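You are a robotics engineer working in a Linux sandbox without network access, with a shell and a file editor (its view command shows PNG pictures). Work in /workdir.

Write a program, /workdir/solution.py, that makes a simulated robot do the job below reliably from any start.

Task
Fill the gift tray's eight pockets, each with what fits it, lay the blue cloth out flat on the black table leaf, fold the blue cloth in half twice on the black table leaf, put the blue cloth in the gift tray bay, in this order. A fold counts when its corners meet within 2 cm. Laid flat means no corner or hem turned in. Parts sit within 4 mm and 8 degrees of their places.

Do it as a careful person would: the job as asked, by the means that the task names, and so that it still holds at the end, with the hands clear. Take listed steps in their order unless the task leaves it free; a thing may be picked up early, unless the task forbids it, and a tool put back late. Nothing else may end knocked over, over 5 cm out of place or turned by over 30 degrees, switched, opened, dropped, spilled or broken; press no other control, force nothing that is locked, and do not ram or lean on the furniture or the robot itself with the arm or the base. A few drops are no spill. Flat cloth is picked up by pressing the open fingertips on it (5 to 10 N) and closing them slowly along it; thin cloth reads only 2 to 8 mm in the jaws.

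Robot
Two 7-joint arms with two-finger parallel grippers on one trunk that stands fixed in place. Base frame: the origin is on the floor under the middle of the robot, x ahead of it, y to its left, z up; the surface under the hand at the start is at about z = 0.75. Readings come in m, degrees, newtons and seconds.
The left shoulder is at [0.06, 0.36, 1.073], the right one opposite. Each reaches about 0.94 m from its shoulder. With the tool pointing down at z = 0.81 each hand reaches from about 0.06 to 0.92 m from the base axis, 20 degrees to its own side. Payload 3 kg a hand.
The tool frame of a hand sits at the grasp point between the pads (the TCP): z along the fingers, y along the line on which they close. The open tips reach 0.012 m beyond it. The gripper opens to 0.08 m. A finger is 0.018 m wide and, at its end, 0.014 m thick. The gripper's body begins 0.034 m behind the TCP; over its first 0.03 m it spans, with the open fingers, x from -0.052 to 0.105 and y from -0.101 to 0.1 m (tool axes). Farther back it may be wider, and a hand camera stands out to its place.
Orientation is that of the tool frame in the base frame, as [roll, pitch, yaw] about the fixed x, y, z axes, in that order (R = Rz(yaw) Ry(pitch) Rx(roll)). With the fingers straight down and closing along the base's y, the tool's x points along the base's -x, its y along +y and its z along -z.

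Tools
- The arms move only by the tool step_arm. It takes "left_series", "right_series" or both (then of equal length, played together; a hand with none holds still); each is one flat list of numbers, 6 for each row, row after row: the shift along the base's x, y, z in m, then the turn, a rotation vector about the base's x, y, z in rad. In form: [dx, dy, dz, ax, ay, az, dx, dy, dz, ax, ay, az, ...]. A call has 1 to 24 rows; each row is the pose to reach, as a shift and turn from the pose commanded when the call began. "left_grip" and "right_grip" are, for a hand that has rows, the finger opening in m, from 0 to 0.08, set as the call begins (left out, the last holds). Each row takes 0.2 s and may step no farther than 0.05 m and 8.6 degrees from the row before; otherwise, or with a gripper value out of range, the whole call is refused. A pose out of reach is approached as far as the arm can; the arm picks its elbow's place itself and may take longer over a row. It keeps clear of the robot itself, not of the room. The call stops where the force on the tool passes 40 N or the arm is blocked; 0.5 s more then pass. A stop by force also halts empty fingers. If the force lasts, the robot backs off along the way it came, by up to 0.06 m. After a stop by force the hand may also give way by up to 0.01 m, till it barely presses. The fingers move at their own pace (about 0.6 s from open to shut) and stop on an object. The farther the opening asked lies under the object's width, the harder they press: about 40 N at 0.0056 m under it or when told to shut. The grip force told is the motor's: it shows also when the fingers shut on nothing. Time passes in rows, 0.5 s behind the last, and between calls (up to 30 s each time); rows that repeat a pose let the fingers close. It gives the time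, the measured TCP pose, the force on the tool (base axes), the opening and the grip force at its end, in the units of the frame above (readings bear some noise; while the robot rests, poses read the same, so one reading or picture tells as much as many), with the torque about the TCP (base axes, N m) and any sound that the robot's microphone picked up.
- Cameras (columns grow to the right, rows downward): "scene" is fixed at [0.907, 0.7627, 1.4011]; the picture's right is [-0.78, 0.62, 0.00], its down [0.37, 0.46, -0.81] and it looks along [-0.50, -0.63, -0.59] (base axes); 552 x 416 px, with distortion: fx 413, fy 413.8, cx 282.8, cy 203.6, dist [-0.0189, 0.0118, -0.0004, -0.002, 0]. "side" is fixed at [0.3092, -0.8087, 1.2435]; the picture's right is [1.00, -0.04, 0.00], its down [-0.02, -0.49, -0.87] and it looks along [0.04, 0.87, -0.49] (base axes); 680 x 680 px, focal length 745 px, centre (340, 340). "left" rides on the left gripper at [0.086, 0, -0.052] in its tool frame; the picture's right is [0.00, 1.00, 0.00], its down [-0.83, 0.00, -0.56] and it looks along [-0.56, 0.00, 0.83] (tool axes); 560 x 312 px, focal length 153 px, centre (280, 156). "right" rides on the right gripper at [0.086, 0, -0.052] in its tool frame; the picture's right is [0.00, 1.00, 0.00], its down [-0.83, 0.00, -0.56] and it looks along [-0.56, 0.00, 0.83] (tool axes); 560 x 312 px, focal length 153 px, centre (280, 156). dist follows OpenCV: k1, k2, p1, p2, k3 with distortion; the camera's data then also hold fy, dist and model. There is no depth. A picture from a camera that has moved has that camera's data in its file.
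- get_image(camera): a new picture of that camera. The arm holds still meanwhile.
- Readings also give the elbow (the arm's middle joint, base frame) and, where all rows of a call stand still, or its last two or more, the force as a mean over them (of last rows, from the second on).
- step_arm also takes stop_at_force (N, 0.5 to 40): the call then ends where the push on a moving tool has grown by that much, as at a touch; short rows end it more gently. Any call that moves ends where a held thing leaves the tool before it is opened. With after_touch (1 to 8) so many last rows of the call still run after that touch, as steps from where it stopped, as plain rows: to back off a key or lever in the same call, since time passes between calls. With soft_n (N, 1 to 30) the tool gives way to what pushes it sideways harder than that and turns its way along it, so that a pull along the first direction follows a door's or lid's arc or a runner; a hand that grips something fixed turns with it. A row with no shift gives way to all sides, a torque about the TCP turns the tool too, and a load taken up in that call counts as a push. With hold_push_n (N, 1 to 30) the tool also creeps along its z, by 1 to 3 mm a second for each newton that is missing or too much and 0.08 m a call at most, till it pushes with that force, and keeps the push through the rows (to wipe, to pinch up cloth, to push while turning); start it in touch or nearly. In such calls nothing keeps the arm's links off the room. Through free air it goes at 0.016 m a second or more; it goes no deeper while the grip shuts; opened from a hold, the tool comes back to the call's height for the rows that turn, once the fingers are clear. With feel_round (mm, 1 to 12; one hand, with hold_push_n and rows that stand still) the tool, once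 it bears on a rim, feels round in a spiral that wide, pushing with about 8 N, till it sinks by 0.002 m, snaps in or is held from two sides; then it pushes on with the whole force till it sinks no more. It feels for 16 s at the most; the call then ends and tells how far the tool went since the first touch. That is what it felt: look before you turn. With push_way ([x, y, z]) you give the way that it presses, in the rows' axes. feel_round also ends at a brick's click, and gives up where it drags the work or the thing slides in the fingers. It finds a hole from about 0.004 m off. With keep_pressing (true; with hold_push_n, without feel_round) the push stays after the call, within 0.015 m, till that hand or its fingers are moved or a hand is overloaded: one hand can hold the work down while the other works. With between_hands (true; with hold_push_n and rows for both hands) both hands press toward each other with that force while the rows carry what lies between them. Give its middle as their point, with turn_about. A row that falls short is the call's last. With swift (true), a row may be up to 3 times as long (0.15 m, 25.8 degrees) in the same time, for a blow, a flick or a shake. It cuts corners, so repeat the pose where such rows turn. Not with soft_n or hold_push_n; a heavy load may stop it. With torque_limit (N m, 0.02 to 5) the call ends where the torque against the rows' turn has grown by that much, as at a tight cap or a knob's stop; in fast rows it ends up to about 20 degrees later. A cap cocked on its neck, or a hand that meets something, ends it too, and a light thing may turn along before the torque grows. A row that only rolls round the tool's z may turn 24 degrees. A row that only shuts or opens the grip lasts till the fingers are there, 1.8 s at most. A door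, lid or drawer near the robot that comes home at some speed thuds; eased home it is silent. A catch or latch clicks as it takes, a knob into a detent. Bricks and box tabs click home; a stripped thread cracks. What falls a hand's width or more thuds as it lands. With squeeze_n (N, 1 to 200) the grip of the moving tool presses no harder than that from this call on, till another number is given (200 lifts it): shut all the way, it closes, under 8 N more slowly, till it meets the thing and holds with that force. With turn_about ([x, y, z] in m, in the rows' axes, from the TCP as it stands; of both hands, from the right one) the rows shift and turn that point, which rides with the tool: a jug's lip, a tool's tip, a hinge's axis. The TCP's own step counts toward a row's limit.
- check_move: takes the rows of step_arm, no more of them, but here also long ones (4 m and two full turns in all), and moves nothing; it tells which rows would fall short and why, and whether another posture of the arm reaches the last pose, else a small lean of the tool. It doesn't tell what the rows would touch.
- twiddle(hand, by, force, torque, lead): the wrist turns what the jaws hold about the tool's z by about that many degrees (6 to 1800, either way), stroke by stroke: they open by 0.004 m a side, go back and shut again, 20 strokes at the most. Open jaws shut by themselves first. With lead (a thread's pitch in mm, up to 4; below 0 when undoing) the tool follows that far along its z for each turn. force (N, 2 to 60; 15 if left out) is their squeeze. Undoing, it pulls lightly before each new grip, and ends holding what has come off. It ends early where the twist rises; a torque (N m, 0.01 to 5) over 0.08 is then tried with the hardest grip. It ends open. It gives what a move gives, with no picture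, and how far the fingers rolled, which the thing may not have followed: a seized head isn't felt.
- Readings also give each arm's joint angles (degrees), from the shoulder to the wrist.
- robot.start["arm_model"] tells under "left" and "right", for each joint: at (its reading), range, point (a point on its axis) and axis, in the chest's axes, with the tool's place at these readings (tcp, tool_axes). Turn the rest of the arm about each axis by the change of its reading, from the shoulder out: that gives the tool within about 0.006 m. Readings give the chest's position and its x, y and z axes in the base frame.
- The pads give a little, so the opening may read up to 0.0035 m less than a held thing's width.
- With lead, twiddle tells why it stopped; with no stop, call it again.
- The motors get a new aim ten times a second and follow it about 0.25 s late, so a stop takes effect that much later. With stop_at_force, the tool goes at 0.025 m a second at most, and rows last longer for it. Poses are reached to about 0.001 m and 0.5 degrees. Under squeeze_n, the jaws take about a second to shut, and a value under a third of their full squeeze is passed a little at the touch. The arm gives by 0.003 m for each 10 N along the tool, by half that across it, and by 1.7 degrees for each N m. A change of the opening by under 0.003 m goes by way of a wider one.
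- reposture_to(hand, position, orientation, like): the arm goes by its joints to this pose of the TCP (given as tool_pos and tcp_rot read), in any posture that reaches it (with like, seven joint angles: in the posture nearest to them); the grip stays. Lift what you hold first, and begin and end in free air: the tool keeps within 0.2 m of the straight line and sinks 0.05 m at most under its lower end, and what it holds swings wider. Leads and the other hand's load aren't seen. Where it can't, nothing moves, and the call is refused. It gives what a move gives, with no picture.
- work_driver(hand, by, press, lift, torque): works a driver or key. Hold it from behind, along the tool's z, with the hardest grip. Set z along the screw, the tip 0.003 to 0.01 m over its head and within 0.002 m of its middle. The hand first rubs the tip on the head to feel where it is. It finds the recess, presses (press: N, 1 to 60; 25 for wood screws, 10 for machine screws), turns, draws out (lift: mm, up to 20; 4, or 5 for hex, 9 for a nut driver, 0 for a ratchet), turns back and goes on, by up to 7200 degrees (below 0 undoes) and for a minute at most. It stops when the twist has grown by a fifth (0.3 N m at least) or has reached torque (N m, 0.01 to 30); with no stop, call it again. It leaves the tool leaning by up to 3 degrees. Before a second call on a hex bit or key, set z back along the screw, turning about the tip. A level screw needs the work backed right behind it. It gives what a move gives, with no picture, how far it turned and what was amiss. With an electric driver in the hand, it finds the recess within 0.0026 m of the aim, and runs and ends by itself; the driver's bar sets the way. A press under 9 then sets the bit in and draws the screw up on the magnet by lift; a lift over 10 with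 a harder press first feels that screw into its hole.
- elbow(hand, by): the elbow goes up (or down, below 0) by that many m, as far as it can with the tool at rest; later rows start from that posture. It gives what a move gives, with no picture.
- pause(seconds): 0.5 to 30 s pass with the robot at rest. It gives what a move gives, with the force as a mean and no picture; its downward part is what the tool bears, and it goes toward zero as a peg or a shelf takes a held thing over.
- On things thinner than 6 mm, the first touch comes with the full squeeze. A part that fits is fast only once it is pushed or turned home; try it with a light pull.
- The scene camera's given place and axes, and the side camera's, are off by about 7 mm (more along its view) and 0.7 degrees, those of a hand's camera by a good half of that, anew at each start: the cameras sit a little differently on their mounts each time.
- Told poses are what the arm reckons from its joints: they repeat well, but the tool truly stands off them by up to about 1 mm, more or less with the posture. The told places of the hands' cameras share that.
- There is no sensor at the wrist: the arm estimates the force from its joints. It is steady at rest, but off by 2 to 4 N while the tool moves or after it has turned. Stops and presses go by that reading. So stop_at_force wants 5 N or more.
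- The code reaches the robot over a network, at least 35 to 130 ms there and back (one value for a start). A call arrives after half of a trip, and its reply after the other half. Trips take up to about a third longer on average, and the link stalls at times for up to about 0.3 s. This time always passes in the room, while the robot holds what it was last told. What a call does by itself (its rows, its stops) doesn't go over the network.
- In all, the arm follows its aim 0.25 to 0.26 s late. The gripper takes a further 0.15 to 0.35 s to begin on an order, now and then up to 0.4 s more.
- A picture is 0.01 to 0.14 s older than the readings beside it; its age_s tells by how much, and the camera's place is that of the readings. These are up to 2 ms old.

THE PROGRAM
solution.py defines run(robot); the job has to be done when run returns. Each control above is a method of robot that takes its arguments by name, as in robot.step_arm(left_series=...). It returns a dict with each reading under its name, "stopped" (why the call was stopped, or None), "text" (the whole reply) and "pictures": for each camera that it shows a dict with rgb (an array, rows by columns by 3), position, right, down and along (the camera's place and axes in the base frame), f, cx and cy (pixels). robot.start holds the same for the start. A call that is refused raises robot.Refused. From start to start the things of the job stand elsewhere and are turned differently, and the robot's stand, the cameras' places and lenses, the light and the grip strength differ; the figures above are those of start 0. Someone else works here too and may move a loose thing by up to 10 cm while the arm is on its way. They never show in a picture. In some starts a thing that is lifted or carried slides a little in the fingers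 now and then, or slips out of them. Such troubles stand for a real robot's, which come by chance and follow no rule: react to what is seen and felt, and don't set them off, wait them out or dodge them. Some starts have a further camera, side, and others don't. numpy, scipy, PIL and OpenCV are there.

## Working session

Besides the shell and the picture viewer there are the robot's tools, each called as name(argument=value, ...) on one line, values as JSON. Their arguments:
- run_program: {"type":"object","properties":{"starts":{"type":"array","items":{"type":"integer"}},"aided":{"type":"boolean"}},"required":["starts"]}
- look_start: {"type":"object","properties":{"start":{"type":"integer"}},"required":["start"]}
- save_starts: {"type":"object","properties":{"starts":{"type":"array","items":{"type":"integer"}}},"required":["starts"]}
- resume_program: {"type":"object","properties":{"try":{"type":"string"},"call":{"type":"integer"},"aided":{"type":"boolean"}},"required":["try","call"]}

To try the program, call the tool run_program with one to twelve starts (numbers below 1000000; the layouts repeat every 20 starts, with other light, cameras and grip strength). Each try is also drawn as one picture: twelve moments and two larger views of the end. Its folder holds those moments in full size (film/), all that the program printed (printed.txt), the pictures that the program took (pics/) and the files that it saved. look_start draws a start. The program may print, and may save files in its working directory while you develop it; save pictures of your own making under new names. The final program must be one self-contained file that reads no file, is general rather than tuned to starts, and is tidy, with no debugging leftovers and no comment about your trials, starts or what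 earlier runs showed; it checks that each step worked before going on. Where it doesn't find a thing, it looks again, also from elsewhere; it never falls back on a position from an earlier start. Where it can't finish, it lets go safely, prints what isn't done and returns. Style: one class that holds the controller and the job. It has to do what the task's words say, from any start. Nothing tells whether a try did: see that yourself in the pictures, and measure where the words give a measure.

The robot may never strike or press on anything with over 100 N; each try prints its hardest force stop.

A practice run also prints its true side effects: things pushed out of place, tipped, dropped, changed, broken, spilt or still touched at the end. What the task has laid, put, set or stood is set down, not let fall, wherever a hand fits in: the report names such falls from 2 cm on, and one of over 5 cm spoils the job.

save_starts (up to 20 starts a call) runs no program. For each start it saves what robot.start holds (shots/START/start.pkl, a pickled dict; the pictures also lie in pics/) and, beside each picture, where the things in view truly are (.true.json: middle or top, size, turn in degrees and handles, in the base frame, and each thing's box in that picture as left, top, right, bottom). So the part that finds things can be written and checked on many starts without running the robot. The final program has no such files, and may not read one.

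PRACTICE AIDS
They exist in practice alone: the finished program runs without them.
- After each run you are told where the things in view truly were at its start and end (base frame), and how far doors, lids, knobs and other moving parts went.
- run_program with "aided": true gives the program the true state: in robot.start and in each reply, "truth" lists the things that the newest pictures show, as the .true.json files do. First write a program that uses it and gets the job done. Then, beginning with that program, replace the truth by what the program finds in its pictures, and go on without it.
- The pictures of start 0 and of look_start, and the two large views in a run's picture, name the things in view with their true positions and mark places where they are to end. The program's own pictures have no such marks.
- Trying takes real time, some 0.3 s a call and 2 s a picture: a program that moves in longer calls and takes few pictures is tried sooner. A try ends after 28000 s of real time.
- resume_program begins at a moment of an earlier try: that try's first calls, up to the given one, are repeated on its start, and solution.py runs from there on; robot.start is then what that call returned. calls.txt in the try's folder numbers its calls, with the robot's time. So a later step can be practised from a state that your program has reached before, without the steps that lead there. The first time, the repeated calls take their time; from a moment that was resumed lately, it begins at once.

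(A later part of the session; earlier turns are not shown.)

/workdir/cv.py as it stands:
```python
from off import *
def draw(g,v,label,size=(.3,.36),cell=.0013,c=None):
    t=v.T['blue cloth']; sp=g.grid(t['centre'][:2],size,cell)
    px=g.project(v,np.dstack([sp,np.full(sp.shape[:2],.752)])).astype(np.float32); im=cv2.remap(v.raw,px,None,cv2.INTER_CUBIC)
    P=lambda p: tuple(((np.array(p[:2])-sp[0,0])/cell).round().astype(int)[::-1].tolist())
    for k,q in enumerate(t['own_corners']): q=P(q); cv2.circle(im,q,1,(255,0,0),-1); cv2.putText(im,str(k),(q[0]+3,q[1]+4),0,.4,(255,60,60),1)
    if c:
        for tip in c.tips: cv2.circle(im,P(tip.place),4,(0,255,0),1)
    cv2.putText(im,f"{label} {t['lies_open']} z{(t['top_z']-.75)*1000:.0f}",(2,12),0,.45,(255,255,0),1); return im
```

```bash
cd /workdir; cat src/d_see.py | head -120; cat exp.py cm.py shc.py sh.py
```

```text
    # ------------------------------------------------------------------ pictures

    def look(self, hand):
        """A picture from the hand, with its colours scaled so that the black leaf reads (1, 1, 1)."""
        picture = self.robot.get_image(camera=hand)["pictures"][hand]
        rgb = np.asarray(picture["rgb"], np.float32)
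        sample = cv2.blur(rgb, (5, 5))[:200:3, ::3].reshape(-1, 3)
        grey = sample[np.ptp(sample, axis=1) <= 0.25 * sample.max(1)]
        level = grey.sum(1)
        rgb = rgb / np.maximum(grey[level <= 1.6 * np.percentile(level, 25)].mean(0), 1)
        return Record(hand=hand, rgb=rgb, hsv=cv2.cvtColor(cv2.GaussianBlur(rgb, (0, 0), 0.7), cv2.COLOR_RGB2HSV),
                      axes=np.c_[picture["right"], picture["down"], picture["along"]],
                      place=np.array(picture["position"]), f=picture["f"],
                      centre=np.array([picture["cx"], picture["cy"]]) - 0.5,
                      tool=self.measured(hand), gap=self.gap(hand))

    def camera(self, view):
        """The camera's axes and place, corrected for the way that it sits on its mount."""
        mount = self.mount[view.hand]
        return view.axes @ cv2.Rodrigues(np.radians(mount[:3]))[0], view.place + view.axes @ mount[3:]

    def project(self, view, points):
        axes, place = self.camera(view)
        own = (points - place) @ axes
        return own[..., :2] / np.maximum(own[..., 2:], 0.005) * view.f + view.centre

    def shade(self, view, solids=()):
        """The pixels that the gripper or one of the convex solids covers."""
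        place, turn = view.tool
        finger = np.r_[self.box((-0.011, 0.011), (0, 0.015), (TIP,)), self.box((-0.012, 0.012), (0, 0.03), (-0.04,))]
        gripper = [(finger + [0, view.gap / 2, 0]) * [1, side, 1] for side in (-1, 1)]
        gripper.append(self.box((-0.03, 0.03), (-0.11, 0.11), (-0.036, -0.06)))
        mask = np.zeros(view.rgb.shape[:2], np.uint8)
        for solid in [turn.apply(piece) + place for piece in gripper] + list(solids):
            cv2.fillConvexPoly(mask, cv2.convexHull(self.project(view, solid).round().astype(np.int32)), 1)
        return cv2.dilate(mask, np.ones((5, 5), np.uint8))

    @staticmethod
    def likeness(view, colour):
        """From 0 to 1 for each pixel: how well it has the colour."""
        (hue0, hue1), (sat0, sat1), (dim, bright) = colour
        hue, sat, value = cv2.split(view.hsv)
        fits = ((hue - hue0) % 360 <= hue1 - hue0) & (sat >= sat0) & (sat <= sat1)
        return fits * np.clip((value - dim) / (bright - dim), 0, 1)

    @staticmethod
    def bare(view):
        """The pixels that look like the black leaf."""
        return (view.hsv[..., 2] < 1.7) & (view.hsv[..., 1] < 0.3)

    @staticmethod
    def grid(centre, size, cell):
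        """The spots of a map of the table; x runs down its rows, y along them."""
        xs, ys = (c + cell * np.arange(-(s / 2 // cell), s / 2 // cell + 1) for c, s in zip(centre, size))
        return np.dstack(np.meshgrid(xs, ys, indexing="ij"))

    def chart(self, view, image, spots, z, unseen=0.0):
        """Redraws an image of the view as a map of the level z."""
        pixels = self.project(view, np.dstack([spots, np.full(spots.shape[:2], z)])).astype(np.float32)
        image = image.astype(np.float32)
        image[self.shade(view) > 0] = unseen
        return cv2.remap(image, pixels, None, cv2.INTER_LINEAR, borderValue=unseen)

    def outside(self, spots, centre, size, yaw=0.0):
        """How far each spot lies outside the rectangle; below 0 within it."""
        own = (spots - centre[:2]) @ np.c_[self.heading(yaw), self.heading(yaw + 90)]
        return (np.abs(own) - np.asarray(size[:2]) / 2).max(-1)

    @staticmethod
    def contrast(chart, within, around):
        """For each spot of a map: its mean within a shape set there, less its mean around the shape."""
        kernel = within / within.sum() - around / around.sum()
        return cv2.filter2D(chart, -1, kernel.astype(np.float32), borderType=cv2.BORDER_CONSTANT)

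    # ------------------------------------------------------------------ fitting outlines

    @staticmethod
    def body(name):
        """Points that span the part's body with its rounded edges, in its own frame."""
        part = PARTS[name]
        half, arc = np.array(part.body) / 2 - part.edge, np.radians([0, 30, 60, 90])
        if part.turns:
            corner = half + part.edge * np.array([[np.cos(a) * np.cos(b), np.sin(a) * np.cos(b), np.sin(b)]
                                                  for a in arc for b in arc])
        else:
            corner = np.array([[r * np.cos(a), r * np.sin(a), z] for a in np.radians(range(0, 91, 10))
                               for r, z in half[1:] + part.edge * np.c_[np.cos(arc), np.sin(arc)]])
        return np.vstack([corner * signs for signs in product((-1, 1), repeat=3)]) + [0, 0, part.body[2] / 2]

    def nose(self, name):
        length, _, height = PARTS[name].body
        reach, thick = PARTS[name].nose
        return self.box((0, reach), (-thick / 2, thick / 2), (-thick / 2, thick / 2)) + [length / 2, 0, height / 2]

    def solids(self, name, pose):
        pieces = [self.body(name)] + ([self.nose(name)] if PARTS[name].nose else [])
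        return [self.to_base(pose, piece) for piece in pieces]

    @staticmethod
    def along(corners, spacing):
        """Evenly spaced points on a closed polygon, and the polygon's direction at each."""
        sides = np.roll(corners, -1, 0) - corners
        lengths = np.linalg.norm(sides, axis=1)
        marks = np.arange(spacing / 2, lengths.sum(), spacing)
        which = np.searchsorted(np.cumsum(lengths), marks)
        ways = sides[which] / lengths[which, None]
        return corners[which] + ways * (marks - (np.cumsum(lengths) - lengths)[which])[:, None], ways

    def part_outline(self, name, pose, view, sunk):
        """The silhouette of the part's body above the level sunk, passing over the root of its nose: points and directions."""
        body, (length, _, height) = self.body(name), PARTS[name].body
        pixels = self.project(view, self.to_base(pose, body)).astype(np.float32)
        points, ways = self.along(body[cv2.convexHull(pixels, clockwise=True, returnPoints=False).ravel()], 0.0015)
        shown = np.ones(len(points), bool)
        if PARTS[name].nose:
            thick, aside = PARTS[name].nose[1], np.abs(points[:, 1])
            under = (points[:, 0] > length / 2 - 0.004) & (points[:, 2] < 0.7 * height)
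            root = under & (aside < 0.3 * thick - 0.001)
            points[root, 0], points[root, 2] = length / 2, (height + thick) / 2
            shown = ~under | root | (aside > 0.7 * thick + 0.001)
from devlog import *
U=lambda v: v/np.linalg.norm(v)
def edge_poses(g,a,b,m,along=.013,inset=.023):
    e=U(b-a); n=np.array([-e[1],e[0]]); n*=np.sign(n@(m-a))
    return {'right':g.hand_pose('right',np.r_[a+e*along+n*inset,TOUCH],g.bearing(e)),'left':g.hand_pose('left',np.r_[b-e*along+n*inset,TOUCH],g.bearing(-e))}
def tip_pose(g,h,tip,other,along=.013,inset=.023):
    yaw=min((tip.inward+45,tip.inward-45),key=lambda y:abs(g.wrap(y-g.bearing(other-tip.place))))
    return g.hand_pose(h,np.r_[tip.place+along*g.heading(yaw)+inset*g.heading(2*tip.inward-yaw),TOUCH],yaw)
def pair(x,y,z,w): return {'right':np.r_[x,y-w/2,z,90,0],'left':np.r_[x,y+w/2,z,-90,0]}
def both(g,*ps,**k): return g.move({h:[p[h] for p in ps] for h in ps[0]},**k)
def unpinch(g,hs,op=.036,f=5):
    g.shift(hs,(0,0,0),rest=2,hold_push_n=f); g.shift(hs,(0,0,0),rest=1,hold_push_n=f,grip=op); g.level(hs,TRAVEL,step=.02)
def lay(g,spot,w=.212,un=True):
    x0=g.leaf[0]-.17; x1=spot[0]+.097-.017; y=spot[1]
    g.level(HANDS,.86,step=.03); both(g,pair(x0,y,1.02,w),step=.03,rest=3); g.robot.get_image(camera='scene')
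    both(g,pair(x0,y,.985,w),pair(x1-.03,y,.785,w),pair(x1,y,.778,w),pair(x1,y,.767,w),step=.025)
    unpinch(g,HANDS) if un else g.let_go(HANDS)
    g.cloth_at=spot
def stretch(g,a,b,L,inset=.03,f=5):
    if a[1]>b[1]: a,b=b,a
    e=U(b-a); d=(L-np.linalg.norm(b-a))/2
    P={'right':g.hand_pose('right',np.r_[a+e*inset,TOUCH],70),'left':g.hand_pose('left',np.r_[b-e*inset,TOUCH],-70)}
    ok=g.press(P,.004,f)
    ok2=g.move({h:[g.pose[h]+np.r_[e*d*SIDE[h],0,0,0]] for h in HANDS},step=.003,hold_push_n=f); g.level(HANDS,TRAVEL,step=.02); log('NOTE stretch',round(d*2e3),ok,ok2)
def far(c): q=c.Q[np.argsort(c.Q[:,0])[2:]]; return q[np.argsort(q[:,1])]
def near_tip(c,q): return min(c.tips,key=lambda t:np.linalg.norm(t.place-q))
def snap(g,label,cam='scene'):
    g.robot.get_image(camera=cam); t=g.robot.T['blue cloth']; q=np.array(t['own_corners'])
    log('NOTE snap',g.robot.n-1,label,f'@{g.robot.calls}','gaps',[round(g.gap(h)*1e3,1) for h in HANDS],'corners',((q-[0,0,.75])*1e3).round().astype(int).tolist())
def fold1(g,c,op=.036,inset=.02,way=1,un=False):
    q=c.Q[np.argsort(c.Q[:,1])]; a,b=q[:2].mean(0),q[2:].mean(0); e=U(b-a); n=np.array([e[1],-e[0]])*way
    P={'right':g.hand_pose('right',np.r_[a+e*inset,TOUCH],g.bearing(e)),'left':g.hand_pose('left',np.r_[b-e*inset,TOUCH],g.bearing(-e))}
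    ok=g.pinch(P,op); log('NOTE pinch',ok,g.gap('left'),g.gap('right'))
    W=lambda s,z:{h:np.r_[P[h][:2]+n*s,z,P[h][3:]] for h in HANDS}
    both(g,W(0,TOUCH+.03),W(-.03,TOUCH+.09),W(-.08,TOUCH+.14),step=.02,rest=3); snap(g,'hang1')
    both(g,W(-.08,TOUCH+.115),W(.03,TOUCH+.018),W(.05,TOUCH+.012),W(.05,TOUCH+.003),step=.015)
    g.smooth_out(HANDS) if un else g.let_go(HANDS,.02)
def rect(g,c):
    (x,y),(w,l),a=cv2.minAreaRect((c.outline*1000).astype(np.float32))
    if w>l: w,l,a=l,w,a+90
    r=Record(m=np.array([x,y])/1e3,w=w/1e3,l=l/1e3,yaw=g.wrap(a,0,180)); log('NOTE rect',short(r)); return r
def fold2(g,c,op=.07,f=10,way=1,off=0):
    r=rect(g,c); h='right'; n=g.heading(r.yaw+90)*way
    P=g.hand_pose(h,np.r_[r.m+off*g.heading(r.yaw),TOUCH],r.yaw)
    ok=g.pinch({h:P},op,f); log('NOTE pinch',ok,g.gap(h))
    W=lambda s,z:np.r_[P[:2]+n*s,z,P[3:]]
    g.go(h,W(0,TOUCH+.03),W(-.02,TOUCH+.08),W(-.07,TOUCH+.13),step=.015,rest=3); snap(g,'hang2')
    g.go(h,W(-.07,TOUCH+.1),W(.02,TOUCH+.018),W(.04,TOUCH+.012),W(.04,TOUCH+.005),step=.015); snap(g,'laid2')
    g.let_go([h],.03); return W(.04,TOUCH)
def duo(g,m,z,th,d,lean):
    e=g.heading(th)
    return {'right':np.r_[m-e*d/2,z,th,-lean],'left':np.r_[m+e*d/2,z,th-180,-lean]}
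def hanglay(g,P,n,hang,s0=-.07,s1=.05,lab='hang',op=.02):
    W=lambda s,z:{h:np.r_[P[h][:2]+n*s,z,P[h][3:]] for h in P}
    ok=both(g,W(0,TOUCH+.03),W(s0*.3,TOUCH+.09),W(s0,TOUCH+hang+.03),step=.015,rest=3); snap(g,lab)
    ok2=both(g,W(s0,TOUCH+hang+.008),W(s1-.02,TOUCH+.018),W(s1,TOUCH+.012),W(s1,TOUCH+.005),step=.015); log('NOTE',ok,ok2)
    g.let_go(list(P),op)
def fold1x(g,c,op=.036,inset=.02,way=1):
    q=c.Q[np.argsort(c.Q[:,0])]; a,b=q[:2].mean(0),q[2:].mean(0); e=U(b-a); n=np.array([-e[1],e[0]])*way
    P={'right':g.hand_pose('right',np.r_[a+e*inset,TOUCH],g.bearing(e)),'left':g.hand_pose('left',np.r_[b-e*inset,TOUCH],g.bearing(e))}
    ok=g.pinch(P,op); log('NOTE pinch',ok,g.gap('left'),g.gap('right')); assert ok
    hanglay(g,P,n,.107,lab='hang1')
def fold2d(g,c,op=.066,f=9,way=1,lean=15,d=.092,sq=30):
    r=rect(g,c); th=g.wrap(r.yaw,90,180); n=g.heading(th-90)*way
    g.travel(duo(g,r.m,TRAVEL,th,.22,lean),grip=op); both(g,duo(g,r.m,TRAVEL,th,d,lean),step=.01)
    P=duo(g,r.m,TOUCH,th,d,lean)
    ok=g.pinch(P,op,f); log('NOTE pinch',ok,g.gap('left'),g.gap('right')); assert ok
    g.shift(HANDS,(0,0,0),grip=0,squeeze_n=sq); snap(g,'pinch2')
    hanglay(g,P,n,.092,-.06,.045,lab='hang2',op=.025)
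def hanglay(g,P,n,hang,s1=.05,drag=.05,lab='hang',op=.02,z1=.005):
    W=lambda s,z:{h:np.r_[P[h][:2]+n*s,z,P[h][3:]] for h in P}
    s0=s1-hang-drag
    ok=both(g,W(0,TOUCH+.03),W(s0*.3,TOUCH+.09),W(s0,TOUCH+hang+.02),step=.015,rest=2); snap(g,lab)
    ok2=both(g,*[W(s0+hang*np.sin(a)+drag*a/np.pi*2,TOUCH+z1+(hang-z1)*np.cos(a)) for a in np.radians(np.arange(0,91,10))],step=.02); log('NOTE',ok,ok2); snap(g,'laid')
    g.let_go(list(P),op)
def fold2d(g,c,op=.066,f=9,way=1,lean=15,d=.092,sq=30):
    r=rect(g,c); th=g.wrap(r.yaw,90,180); n=g.heading(th-90)*way
    g.travel(duo(g,r.m,TRAVEL,th,.22,lean),grip=op); both(g,duo(g,r.m,TRAVEL,th,d,lean),step=.01)
    P=duo(g,r.m,TOUCH,th,d,lean)
    ok=g.pinch(P,op,f); log('NOTE pinch',ok,g.gap('left'),g.gap('right')); assert ok
    g.shift(HANDS,(0,0,0),grip=0,squeeze_n=sq)
    hanglay(g,P,n,.092,lab='hang2',op=.025)
def hanglay(g,P,n,hang,s1=.05,drag=.05,lab='hang',op=.02,z1=.012,zw=.005):
    W=lambda s,z:{h:np.r_[P[h][:2]+n*s,z,P[h][3:]] for h in P}
    s0=s1-hang-drag
    ok=both(g,W(0,TOUCH+.03),W(s0*.3,TOUCH+.09),W(s0,TOUCH+hang+.02),step=.015,rest=2); snap(g,lab)
    ok2=both(g,*[W(s0+hang*np.sin(a)+drag*a/np.pi*2,TOUCH+z1+(hang-z1)*np.cos(a)) for a in np.radians(np.arange(0,91,10))],step=.02); log('NOTE',ok,ok2); snap(g,'laid')
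    g.shift(list(P),(0,0,0),grip=op)
    both(g,W(s1+op/2-.005,TOUCH+z1),W(s1+op*.8,TOUCH+zw+.003),W(s1+op*.95,TOUCH+zw),step=.008)
    g.shift(list(P),(0,0,0),rest=3,hold_push_n=5); g.level(list(P),TRAVEL,step=.02)
def fold1x(g,c,op=.036,inset=.02,way=1,off=.0035):
    q=c.Q[np.argsort(c.Q[:,0])]; a,b=q[:2].mean(0),q[2:].mean(0); e=U(b-a); n=np.array([-e[1],e[0]])*way
    P={'right':g.hand_pose('right',np.r_[a+e*inset-n*off,TOUCH],g.bearing(e)),'left':g.hand_pose('left',np.r_[b-e*inset-n*off,TOUCH],g.bearing(e))}
    ok=g.pinch(P,op); log('NOTE pinch',ok,g.gap('left'),g.gap('right')); assert ok
    hanglay(g,P,n,.11,lab='hang1',op=op,z1=.007,zw=.002)
def fold2d(g,c,op=.066,f=7,way=1,lean=15,d=.092,sq=30,off=.008):
    r=rect(g,c); th=g.wrap(r.yaw,90,180); n=g.heading(th-90)*way; m=r.m-n*off
    g.travel(duo(g,m,TRAVEL,th,.22,lean),grip=op); both(g,duo(g,m,TRAVEL,th,d,lean),step=.01)
    P=duo(g,m,TOUCH,th,d,lean)
    ok=g.pinch(P,op,f); log('NOTE pinch',ok,g.gap('left'),g.gap('right')); assert ok
    g.shift(HANDS,(0,0,0),grip=0,squeeze_n=sq); snap(g,'pinch2')
    hanglay(g,P,n,.1,lab='hang2',op=op,z1=.014,zw=.008)
def carry9(g,c,across,op=.08,f=7,toward=0):
    r=rect(g,c); h='right'; yaw=g.wrap(r.yaw,across,90)
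    corner=c.Q.mean(0); t=toward*np.sign((corner-r.m)@g.heading(yaw))
    P=g.hand_pose(h,np.r_[r.m+t*g.heading(yaw),TOUCH],yaw)
    ok=g.pinch({h:P},op,f); log('NOTE pinch',ok,g.gap(h)); g.go(h,grip=0,squeeze_n=30); snap(g,'pinch3')
    g.level([h],TOUCH+.07,step=.01,rest=2); snap(g,'up3')
    ty=g.wrap(g.tray[3],yaw,90); B=np.r_[g.to_base(g.tray,[0,BAY_Y,0])[:2]+t*g.heading(ty),TOUCH+.07,ty,0]
    g.go(h,B,step=.025); g.level([h],TOUCH+.012,step=.01); snap(g,'down3'); g.smooth_out([h],op); snap(g,'bay')
    g.travel({h:g.lookout(h,B,.22)}); snap(g,'bay','right')
def duo(g,m,z,th,d,lean=0):
    e=g.heading(th)
    return {'right':np.r_[m-e*d/2,z,th,0],'left':np.r_[m+e*d/2,z,th-180,-lean]}
def arclay(g,W,hang,s1=.045,drag=.05,lab='hang',z1=.012):
    s0=s1-hang-drag; hs=list(W(0,0))
    g.level(hs,TOUCH+hang-.02,step=.015); ok=both(g,W(s0,TOUCH+hang+.03),step=.015,rest=2); snap(g,lab)
    ok2=both(g,*[W(s0+hang*np.sin(a)+drag*a/np.pi*2,TOUCH+z1+(hang-z1)*np.cos(a)) for a in np.radians(np.arange(0,91,10))],step=.02); assert ok and ok2
def wipe(g,W,op,z1,zw,s1=.045):
    hs=list(W(0,0)); g.shift(hs,(0,0,0),grip=op); snap(g,'opened')
    both(g,W(s1+op/2-.005,TOUCH+z1),W(s1+op*.8,TOUCH+zw+.003),W(s1+op*.95,TOUCH+zw),step=.008)
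    g.shift(hs,(0,0,0),rest=3,hold_push_n=5); g.level(hs,TRAVEL,step=.02)
def fold1r(g,c,op=.036,inset=.02,off=.0035):
    q=c.Q[np.argsort(c.Q[:,1])]; a,b=q[:2].mean(0),q[2:].mean(0); th=g.bearing(b-a); d=np.linalg.norm(b-a)-2*inset
    ok=g.pinch(duo(g,(a+b)/2-off*g.heading(th-90),TOUCH,th,d),op); log('NOTE pinch',ok,g.gap('left'),g.gap('right')); assert ok
    W=lambda s,z:duo(g,g.spot+s*g.heading(45),z,135,d)
    arclay(g,W,.11,lab='hang1',z1=.007); wipe(g,W,op,.007,.002)
def fold2r(g,c,op=.066,f=7,lean=16,d=.1,sq=30,off=.008):
    r=rect(g,c); th=g.wrap(r.yaw,45,180); m=r.m-g.heading(th-90)*off-.003*g.heading(th)
    g.travel(duo(g,m,TRAVEL,th,.22,lean),grip=op); both(g,duo(g,m,TRAVEL,th,d,lean),step=.015)
    ok=g.pinch(duo(g,m,TOUCH,th,d,lean),op,f); log('NOTE pinch',ok,g.gap('left'),g.gap('right')); assert ok
    g.shift(HANDS,(0,0,0),rest=1,grip=0,squeeze_n=sq,hold_push_n=4); snap(g,'pinch2')
    W=lambda s,z:duo(g,g.spot+s*g.heading(-45),z,45,d,lean)
    arclay(g,W,.1,lab='hang2',z1=.014); wipe(g,W,op,.014,.008); both(g,duo(g,g.spot,TRAVEL,70,.3))
def snap(g,label,cam='scene'):
    g.robot.get_image(camera=cam); t=g.robot.T['blue cloth']; q=np.array(t['own_corners']); y=getattr(g,'nyaw',0)
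    o=g.to_own(np.r_[q.mean(0)[:2],TABLE,y,0],q)*1e3
    log('NOTE snap',g.robot.n-1,label,f'@{g.robot.calls}','gaps',[round(g.gap(h)*1e3,1) for h in HANDS],'s,t,z',*o.T.round().astype(int).tolist(),'max',round(np.linalg.norm(o[:,None]-o,axis=2).max()),'top',round((t['top_z']-.75)*1e3),t['lies_open'])
def fold2r(g,c,op=.066,f=7,lean=16,d=.1,sq=30,off=.008,z1=.005):
    r=rect(g,c); th=g.wrap(r.yaw,45,180); m=r.m-g.heading(th-90)*off-.003*g.heading(th); g.nyaw=th-90; snap(g,'strip')
    g.travel(duo(g,m,TRAVEL,th,.22,lean),grip=op); both(g,duo(g,m,TRAVEL,th,d,lean),step=.015)
    ok=g.pinch(duo(g,m,TOUCH,th,d,lean),op,f); log('NOTE pinch',ok,g.gap('left'),g.gap('right')); assert ok
    g.shift(HANDS,(0,0,0),rest=1,grip=0,squeeze_n=sq,hold_push_n=4); snap(g,'pinch2')
    log('NOTE hand s',[round((g.measured(h)[0][:2]-np.mean(g.robot.T['blue cloth']['own_corners'],0)[:2])@g.heading(th-90)*1e3) for h in HANDS])
    W=lambda s,z:duo(g,g.spot+s*g.heading(-45),z,45,d,lean); g.nyaw=-45
    arclay(g,W,.1,lab='hang2',z1=z1); snap(g,'laid'); g.let_go(HANDS,.016); snap(g,'lifted'); both(g,duo(g,g.spot,TRAVEL,70,.3))
    return g.spot+.045*g.heading(-45)
def closeup(g,p,yaw,lab):
    g.make_room('right'); g.travel({'right':g.hand_pose('right',np.r_[p+.01*g.heading(yaw),TOUCH+.035],yaw)},grip=.08,rest=1); snap(g,lab,'right')
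def carry1(g,p,yaw,z1=.005):
    h='right'; closeup(g,p-.03*g.heading(yaw),yaw,'close'); P=np.r_[p,TOUCH+.008,yaw,0]
    g.go(h,P+HOVER,grip=.05); g.go(h,P,step=.01); g.go(h,grip=0,squeeze_n=30); snap(g,'regrip')
    ty=g.wrap(g.tray[3],0,180); B=g.to_base(g.tray,[0,BAY_Y,0])[:2]; g.nyaw=ty
    W=lambda s,z:{h:np.r_[B+s*g.heading(ty),z+TRAY_FLOOR,ty+90,0]}
    arclay(g,W,.1,s1=.045,drag=.04,lab='hang3',z1=z1); snap(g,'laid'); g.let_go([h],.016)
    g.travel({h:g.lookout(h,B,.22)}); snap(g,'bay','right')
def edgelay(g,W,hang,x1,lab='hang',z1=.008,z2=None):
    e=g.leaf[0]-.16; x0=max(e-.04,(e+.17)/2); hs=list(W(0,0))
    g.level(hs,TOUCH+hang-.02,step=.015); ok=both(g,W(x0,TOUCH+hang+.03),step=.02,rest=2); snap(g,lab)
    ok2=both(g,W(x0,TOUCH+z1),W(x1-.05,TOUCH+z1),W(x1,TOUCH+(z2 or z1)),step=.015); assert ok and ok2
def fold2r(g,c,op=.066,f=7,lean=16,d=.1,sq=30,off=.005,z1=.008):
    r=rect(g,c); th=g.wrap(r.yaw,45,180); m=r.m-g.heading(th-90)*off-.003*g.heading(th); g.nyaw=th-90; snap(g,'strip')
    g.travel(duo(g,m,TRAVEL,th,.22,lean),grip=op); both(g,duo(g,m,TRAVEL,th,d,lean),step=.015)
    ok=g.pinch(duo(g,m,TOUCH,th,d,lean),op,f); log('NOTE pinch',ok,g.gap('left'),g.gap('right')); assert ok
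    g.shift(HANDS,(0,0,0),rest=1,grip=0,squeeze_n=sq,hold_push_n=4); snap(g,'pinch2')
    W=lambda x,z:duo(g,np.r_[x,g.spot[1]],z,90,d,lean); g.nyaw=0
    edgelay(g,W,.1,g.leaf[0],lab="hang2",z1=z1,z2=.005); snap(g,'laid'); g.let_go(HANDS,.016); both(g,duo(g,g.spot,TRAVEL,90,.3))
    return np.r_[g.leaf[0],g.spot[1]]
def carry1(g,p,yaw,z1=.005):
    h='right'; closeup(g,p-.03*g.heading(yaw)+.06*g.heading(yaw+90),yaw,'close'); P=np.r_[p,TOUCH+.004,yaw,0]
    g.go(h,P+HOVER,grip=.05); g.go(h,P,step=.01); g.go(h,grip=0,squeeze_n=30); snap(g,'regrip')
    ty=g.wrap(g.tray[3],0,180); B=g.to_base(g.tray,[0,BAY_Y,0])[:2]; g.nyaw=ty
    W=lambda s,z:np.r_[B+s*g.heading(ty),TOUCH+z,ty+90,0]
    g.level([h],TOUCH+.13,step=.015); g.go(h,W(-.21,.13),step=.025,rest=2); snap(g,'hang3'); g.go(h,W(-.21,.034),W(.0,.034),W(.045,.022),step=.015); snap(g,'laid'); g.let_go([h],.016)
    g.travel({h:g.lookout(h,B,.22)}); snap(g,'bay','right')
def regrip(g,c,ny,op=.06,back=.045,f=7,t=0):
    h='right'; o=g.to_own(np.r_[c.middle,0,ny,0],np.c_[c.outline,0*c.outline[:,0]]); front=o[np.abs(o[:,1]-t)<.02,0].max()
    P=np.r_[c.middle+(front-back+op/2)*g.heading(ny)+t*g.heading(ny+90),TOUCH+.002,ny+90,0]
    ok=g.pinch({h:P},op,f); g0=g.gap(h); g.shift([h],(0,0,0),rest=1,grip=0,squeeze_n=30,hold_push_n=4); snap(g,f'regrip{g0}')
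def lay3(g,B,ty,z0=0,z1=.02,z2=None,hang=.095):
    h='right'; W=lambda s,z:{h:np.r_[B+s*g.heading(ty),z+z0,ty+90,0]}; g.nyaw=ty
    arclay(g,W,hang,s1=.045,drag=.045,lab='hang3',z1=z1)
    if z2: both(g,W(.07,TOUCH+z2),step=.01)
    g.let_go([h],.016)
import sys,re
from cv import *
# compact montage of several runs: one row (or more) each
rows=[]; W=int(sys.argv[2]) if len(sys.argv)>2 else 8
for d in sorted(glob.glob(f'runs/{sys.argv[1]}*')):
    ims=[]; out=d[5:]+' '
    for l in open(d+'/log.txt').read().split('\n'):
        if l.startswith('SEE'):
            w=l.split(); i=int(w[1]); g,v=restore(d[5:],i)
            ims.append(cv2.resize(draw(g,v,d[-2:]+':'+' '.join(w[1:3]),(.31,.31),.0013),(200,200),interpolation=cv2.INTER_AREA))
            out+=' => '+' '.join(w[1:5]+w[6:7]+(w[9:] if w[9]=='s' else w[9:10])).replace(' ?','')+'\n   '
        elif l.startswith('NOTE'): out+=re.sub(r'@\d+|var |stopped in row|no take_hem.*','',l[5:]).replace('0.00','').replace(', ',',').strip()[:110]+'; '
        elif l.startswith(('Trace','  File','Runtime','Refused')) or 'Error' in l: out+=l[:200]+'\n'
    print(out.rstrip()); rows+=ims+[np.zeros((200,200,3),np.uint8)]*(-len(ims)%W)
grid(rows,W)
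import sys
from off import *
# centre crops of hand pictures: run ids cols
ims=[]; n=sorted(glob.glob('runs/*'))[-1][5:] if sys.argv[1]=='l' else sys.argv[1]
for i in eval(f'np.r_[{sys.argv[2].replace("-",":")}]'):
    g,v=restore(n,i); im=np.ascontiguousarray(v.raw[30:270,100:460]); cv2.putText(im,f'{i}',(3,235),0,0.5,(255,255,0),1); ims.append(im)
grid(ims,int(sys.argv[3]))
import sys
from off import *
ims=[]
for a in sys.argv[1:]:
    run,ids=a.split(':')
    for i in eval(f'np.r_[{ids.replace("-",":")}]'):
        g,v=restore(run,i); im=v.raw.copy(); cv2.putText(im,f'{run}:{i}',(3,305),0,0.5,(255,255,0),1); ims.append(im)
grid(ims,min(3,len(ims)))
```

```bash
cd /workdir; python3 cm.py 047_start77 9 | cut -c1-150 | head -40; cp tmp/a.png tmp/b.png; python3 cm.py 047_start42 9 | cut -c1-150 | head -40
```

```text
047_start77 packed 8 415;  => 102 @417 0.35 [160,213] [106,106,191,106]
   hem 2 0; ; put_back;  => 107 @451 0.45 [161,245] [113,86,202,243]
   hem 0 3; held 0.18 [19,19];  => 109 @480 0.85 [228,253] [163,244,221,244]
   iron 3;  => 112 FLAT @501 0.96 [247,251] [242,243,235,242]
   fold_once;  => 113 STRIP @514 0.51 [129,255] s [-61,-56,-62,-38] t [-120,-128,117,125] z [1,1,5,2]
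   fold_again; no carry  [27,27]  3 (left hand): the arm was blocked (arm near the robot's body); t; put_back;  => 115 @540 0.24 [125,140] [44,28,45,7
    => 116 @543 0.24 [126,140] [44,28,45,78]
   hem - -; held 0.135 [25,25];  => 118 @577 0.33 [138,205] [46,82,43,163]
   hem - 0; held 0.164 [25,23];  => 120 @601 0.34 [134,252] [49,166,21,211]
   hem - -; held 0.159 [27,27];  => 123 @634 0.33 [124,246] [33,185,21,212]
   hem - 0; held 0.173 [29,23];  => 126 @667 0.33 [126,259] s [33,4,-19,-20] t [-129,-126,73,77] z [9,10,1,2]
   hem - -; held 0.17 [34,27];  => 129 @700 0.36 [136,251] s [-47,-27,70,68] t [116,124,-36,-57] z [8,7,4,1]
   hem - -; held 0.168 [32,27];  => 131 @724 0.36 [141,251] [32,186,25,211]
   hem - -; held 0.169 [27,27];  => 133 @748 0.34 [133,252] [29,180,31,210]
   hem - -; no pinch  [0.0399,0.0397]; no pinch  [0.0399,0.0397]; no pinch  [0.0399,0.0397]; ; put_back;  => 137 @771 0.34 [133,252] [29,180,31,210]
   hem - -; held 0.171 [92,29];  => 138 @793 0.41 [172,250] [118,177,34,227]
   hem - 0; held 0.182 [25,21];  => 140 @822 0.45 [223,230] [227,144,29,225]
   hem 0 1; no pinch  [0.0397,0.0399]; held 0.153 [19,25];  => 143 @860 0.72 [235,235] [227,163,231,214]
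   hem 2 3; held 0.181 [36,21];  => 145 FLAT @889 0.97 [249,250] [244,233,240,241]
   fold_once;  => 146 STRIP @902 0.52 [134,257] s [-57,-45,-65,-54] t [-119,125,116,-129] z [6,2,1,1]
   fold_again; no carry  [29,25]; put_back;  => 148 @928 0.18 [111,143] [76,3,78,26]
    => 149 @931 0.18 [111,143] [76,3,78,26]
   hem - -; held 0.135 [86,21];  => 151 @964 0.6 [202,240] [123,238,173,95]
   hem 2 1; held 0.181 [21,21];  => 153 @992 0.82 [219,253] [209,235,203,229]
   iron 8;  => 156 @1013 0.9 [240,247] [231,231,209,212]
   iron -89;  => 159 @1030 0.92 [245,249] [235,230,218,233]
   iron -7;  => 162 @1051 0.92 [248,250] [230,243,212,212]
   hem 1 0; held 0.178 [21,21];  => 164 @1082 0.89 [242,251] [235,213,229,235]
   iron -9;  => 167 @1101 0.87 [245,248] [239,192,216,219]
   iron -92;  => 170 @1118 0.83 [241,247] [242,196,197,225]
   iron -10;  => 173 @1137 0.78 [247,248] [244,243,165,216]
   hem 1 0; held 0.187 [63,21];  => 175 @1165 0.91 [244,248] [235,234,226,223]
   iron -1;  => 178 @1184 0.89 [236,252] [235,233,215,201]
   iron 92;  => 181 @1204 0.88 [241,255] [236,238,231,203]
   iron 0;  => 184 @1225 0.83 [220,252] [236,211,212,201]
   hem 2 1; held 0.173 [21,19];  => 186 @1257 0.92 [245,249] [243,240,208,237]
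   iron 90;  => 189 @1282 0.92 [247,250] [242,239,214,231]
   iron 0;  => 192 @1308 0.87 [240,253] [229,233,211,212]
   iron -80;  => 195 @1330 0.9 [246,250] [235,226,208,228]
   hem 2 1; held 0.179 [23,21];  => 197 @1363 0.92 [247,249] [243,243,204,240]
047_start42 packed 7 382;  => 97 @387 0.36 [149,242] [102,156,206,120]
   hem 3 2; held 0.141 [2,24];  => 99 @420 0.7 [221,241] [111,210,222,233]
   hem 0 3; held 0.178 [2,19];  => 102 @456 0.88 [232,251] [220,242,209,231]
   iron 9;  => 105 @476 0.79 [241,242] [187,242,239,179]
   iron -99;  => 108 @493 0.91 [244,248] [230,243,242,203]
   iron 2;  => 111 FLAT @512 0.95 [246,248] [235,242,237,234]
   fold_once; no pinch  [0.0364,0.036]; put_back;  => 112 @524 0.94 [246,248] [220,244,240,237]
    => 113 @526 0.94 [246,248] [220,244,240,237]
   iron -173;  => 115 FLAT @536 0.97 [248,249] [236,245,240,232]
   fold_once; no carry  [19,19]; put_back;  => 116 @555 0.41 [129,257] [31,193,38,171]
    => 117 @557 0.41 [128,257] [31,193,38,171]
   hem - -; held 0.182 [24,24];  => 119 @585 0.43 [118,254] [56,182,18,209]
   hem - -; held 0.183 [2,31];  => 120 @605 0.42 [122,244] [52,186,19,202]
   hem - -; no pinch  [0.0399,0.0401]; no pinch  [0.0399,0.0399]; no pinch  [0.0399,0.0399]; ; put_back;  => 124 @628 0.42 [120,246] [52,186,19,202]
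   hem - -; held 0.176 [29,32];  => 126 STRIP @652 0.44 [118,257] [55,200,17,227]
   hem 0 2; held 0.185 [2,19];  => 128 @681 0.44 [115,259] [50,206,17,231]
   hem - -; held 0.189 [26,26];  => 130 @710 0.43 [114,258] s [-28,-36,-45,-51] t [-113,-110,127,112] z [25,13,3,2]
   hem - -; held 0.187 [24,27];  => 131 @730 0.42 [113,260] s [-27,-25,-51,-55] t [-120,-114,128,113] z [21,4,3,3]
   hem - -; held 0.196 [26,29];  => 133 @752 0.44 [112,265] s [-36,-41,-43,-45] t [-126,-109,130,113] z [17,4,3,3]
   hem 0 2; held 0.2 [27,95];  => 135 @781 0.56 [199,250] [33,235,216,237]
   hem 2 -; no pinch  [0.0398,0.0398]; no pinch  [0.0398,0.0398]; no pinch  [0.0398,0.0398]; ; put_back;  => 140 @812 0.57 [205,249] [37,227,216,239]
   hem 3 2; held 0.145 [17,19];  => 142 @842 0.86 [241,248] [232,199,237,236]
   iron -88;  => 145 @859 0.83 [243,244] [181,223,239,241]
   iron 0;  => 148 @878 0.7 [235,245] [231,239,100,237]
   hem 0 3; held 0.172 [2,19];  => 150 @908 0.89 [240,251] [220,231,219,233]
   iron -4;  => 153 @927 0.72 [234,246] [229,236,121,228]
   hem 0 3; no pinch  [0.0401,0.0398]; held 0.165 [2,2]; no carry  [2,2]; put_back;  => 156 @963 0.38 [128,297] [74,166,188,217]
   hem 3 -; held 0.186 [2,14];  => 158 @992 0.6 [161,254] [99,240,109,231]
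   hem 1 2; held 0.185 [2,2];  => 161 @1028 0.84 [232,249] [221,224,227,235]
   iron -1;  => 164 @1047 0.87 [239,243] [204,236,220,212]
   iron -89;  => 167 @1064 0.6 [224,233] [216,26,221,236]
   hem 3 0; held 0.176 [19,19];  => 169 @1094 0.91 [245,245] [214,239,235,241]
   iron -92;  => 172 @1111 0.76 [238,246] [210,156,238,243]
   hem 2 3; held 0.175 [2,19];  => 173 @1133 0.89 [245,250] [229,204,242,242]
   iron 84;  => 176 @1153 0.84 [243,244] [210,234,244,209]
```

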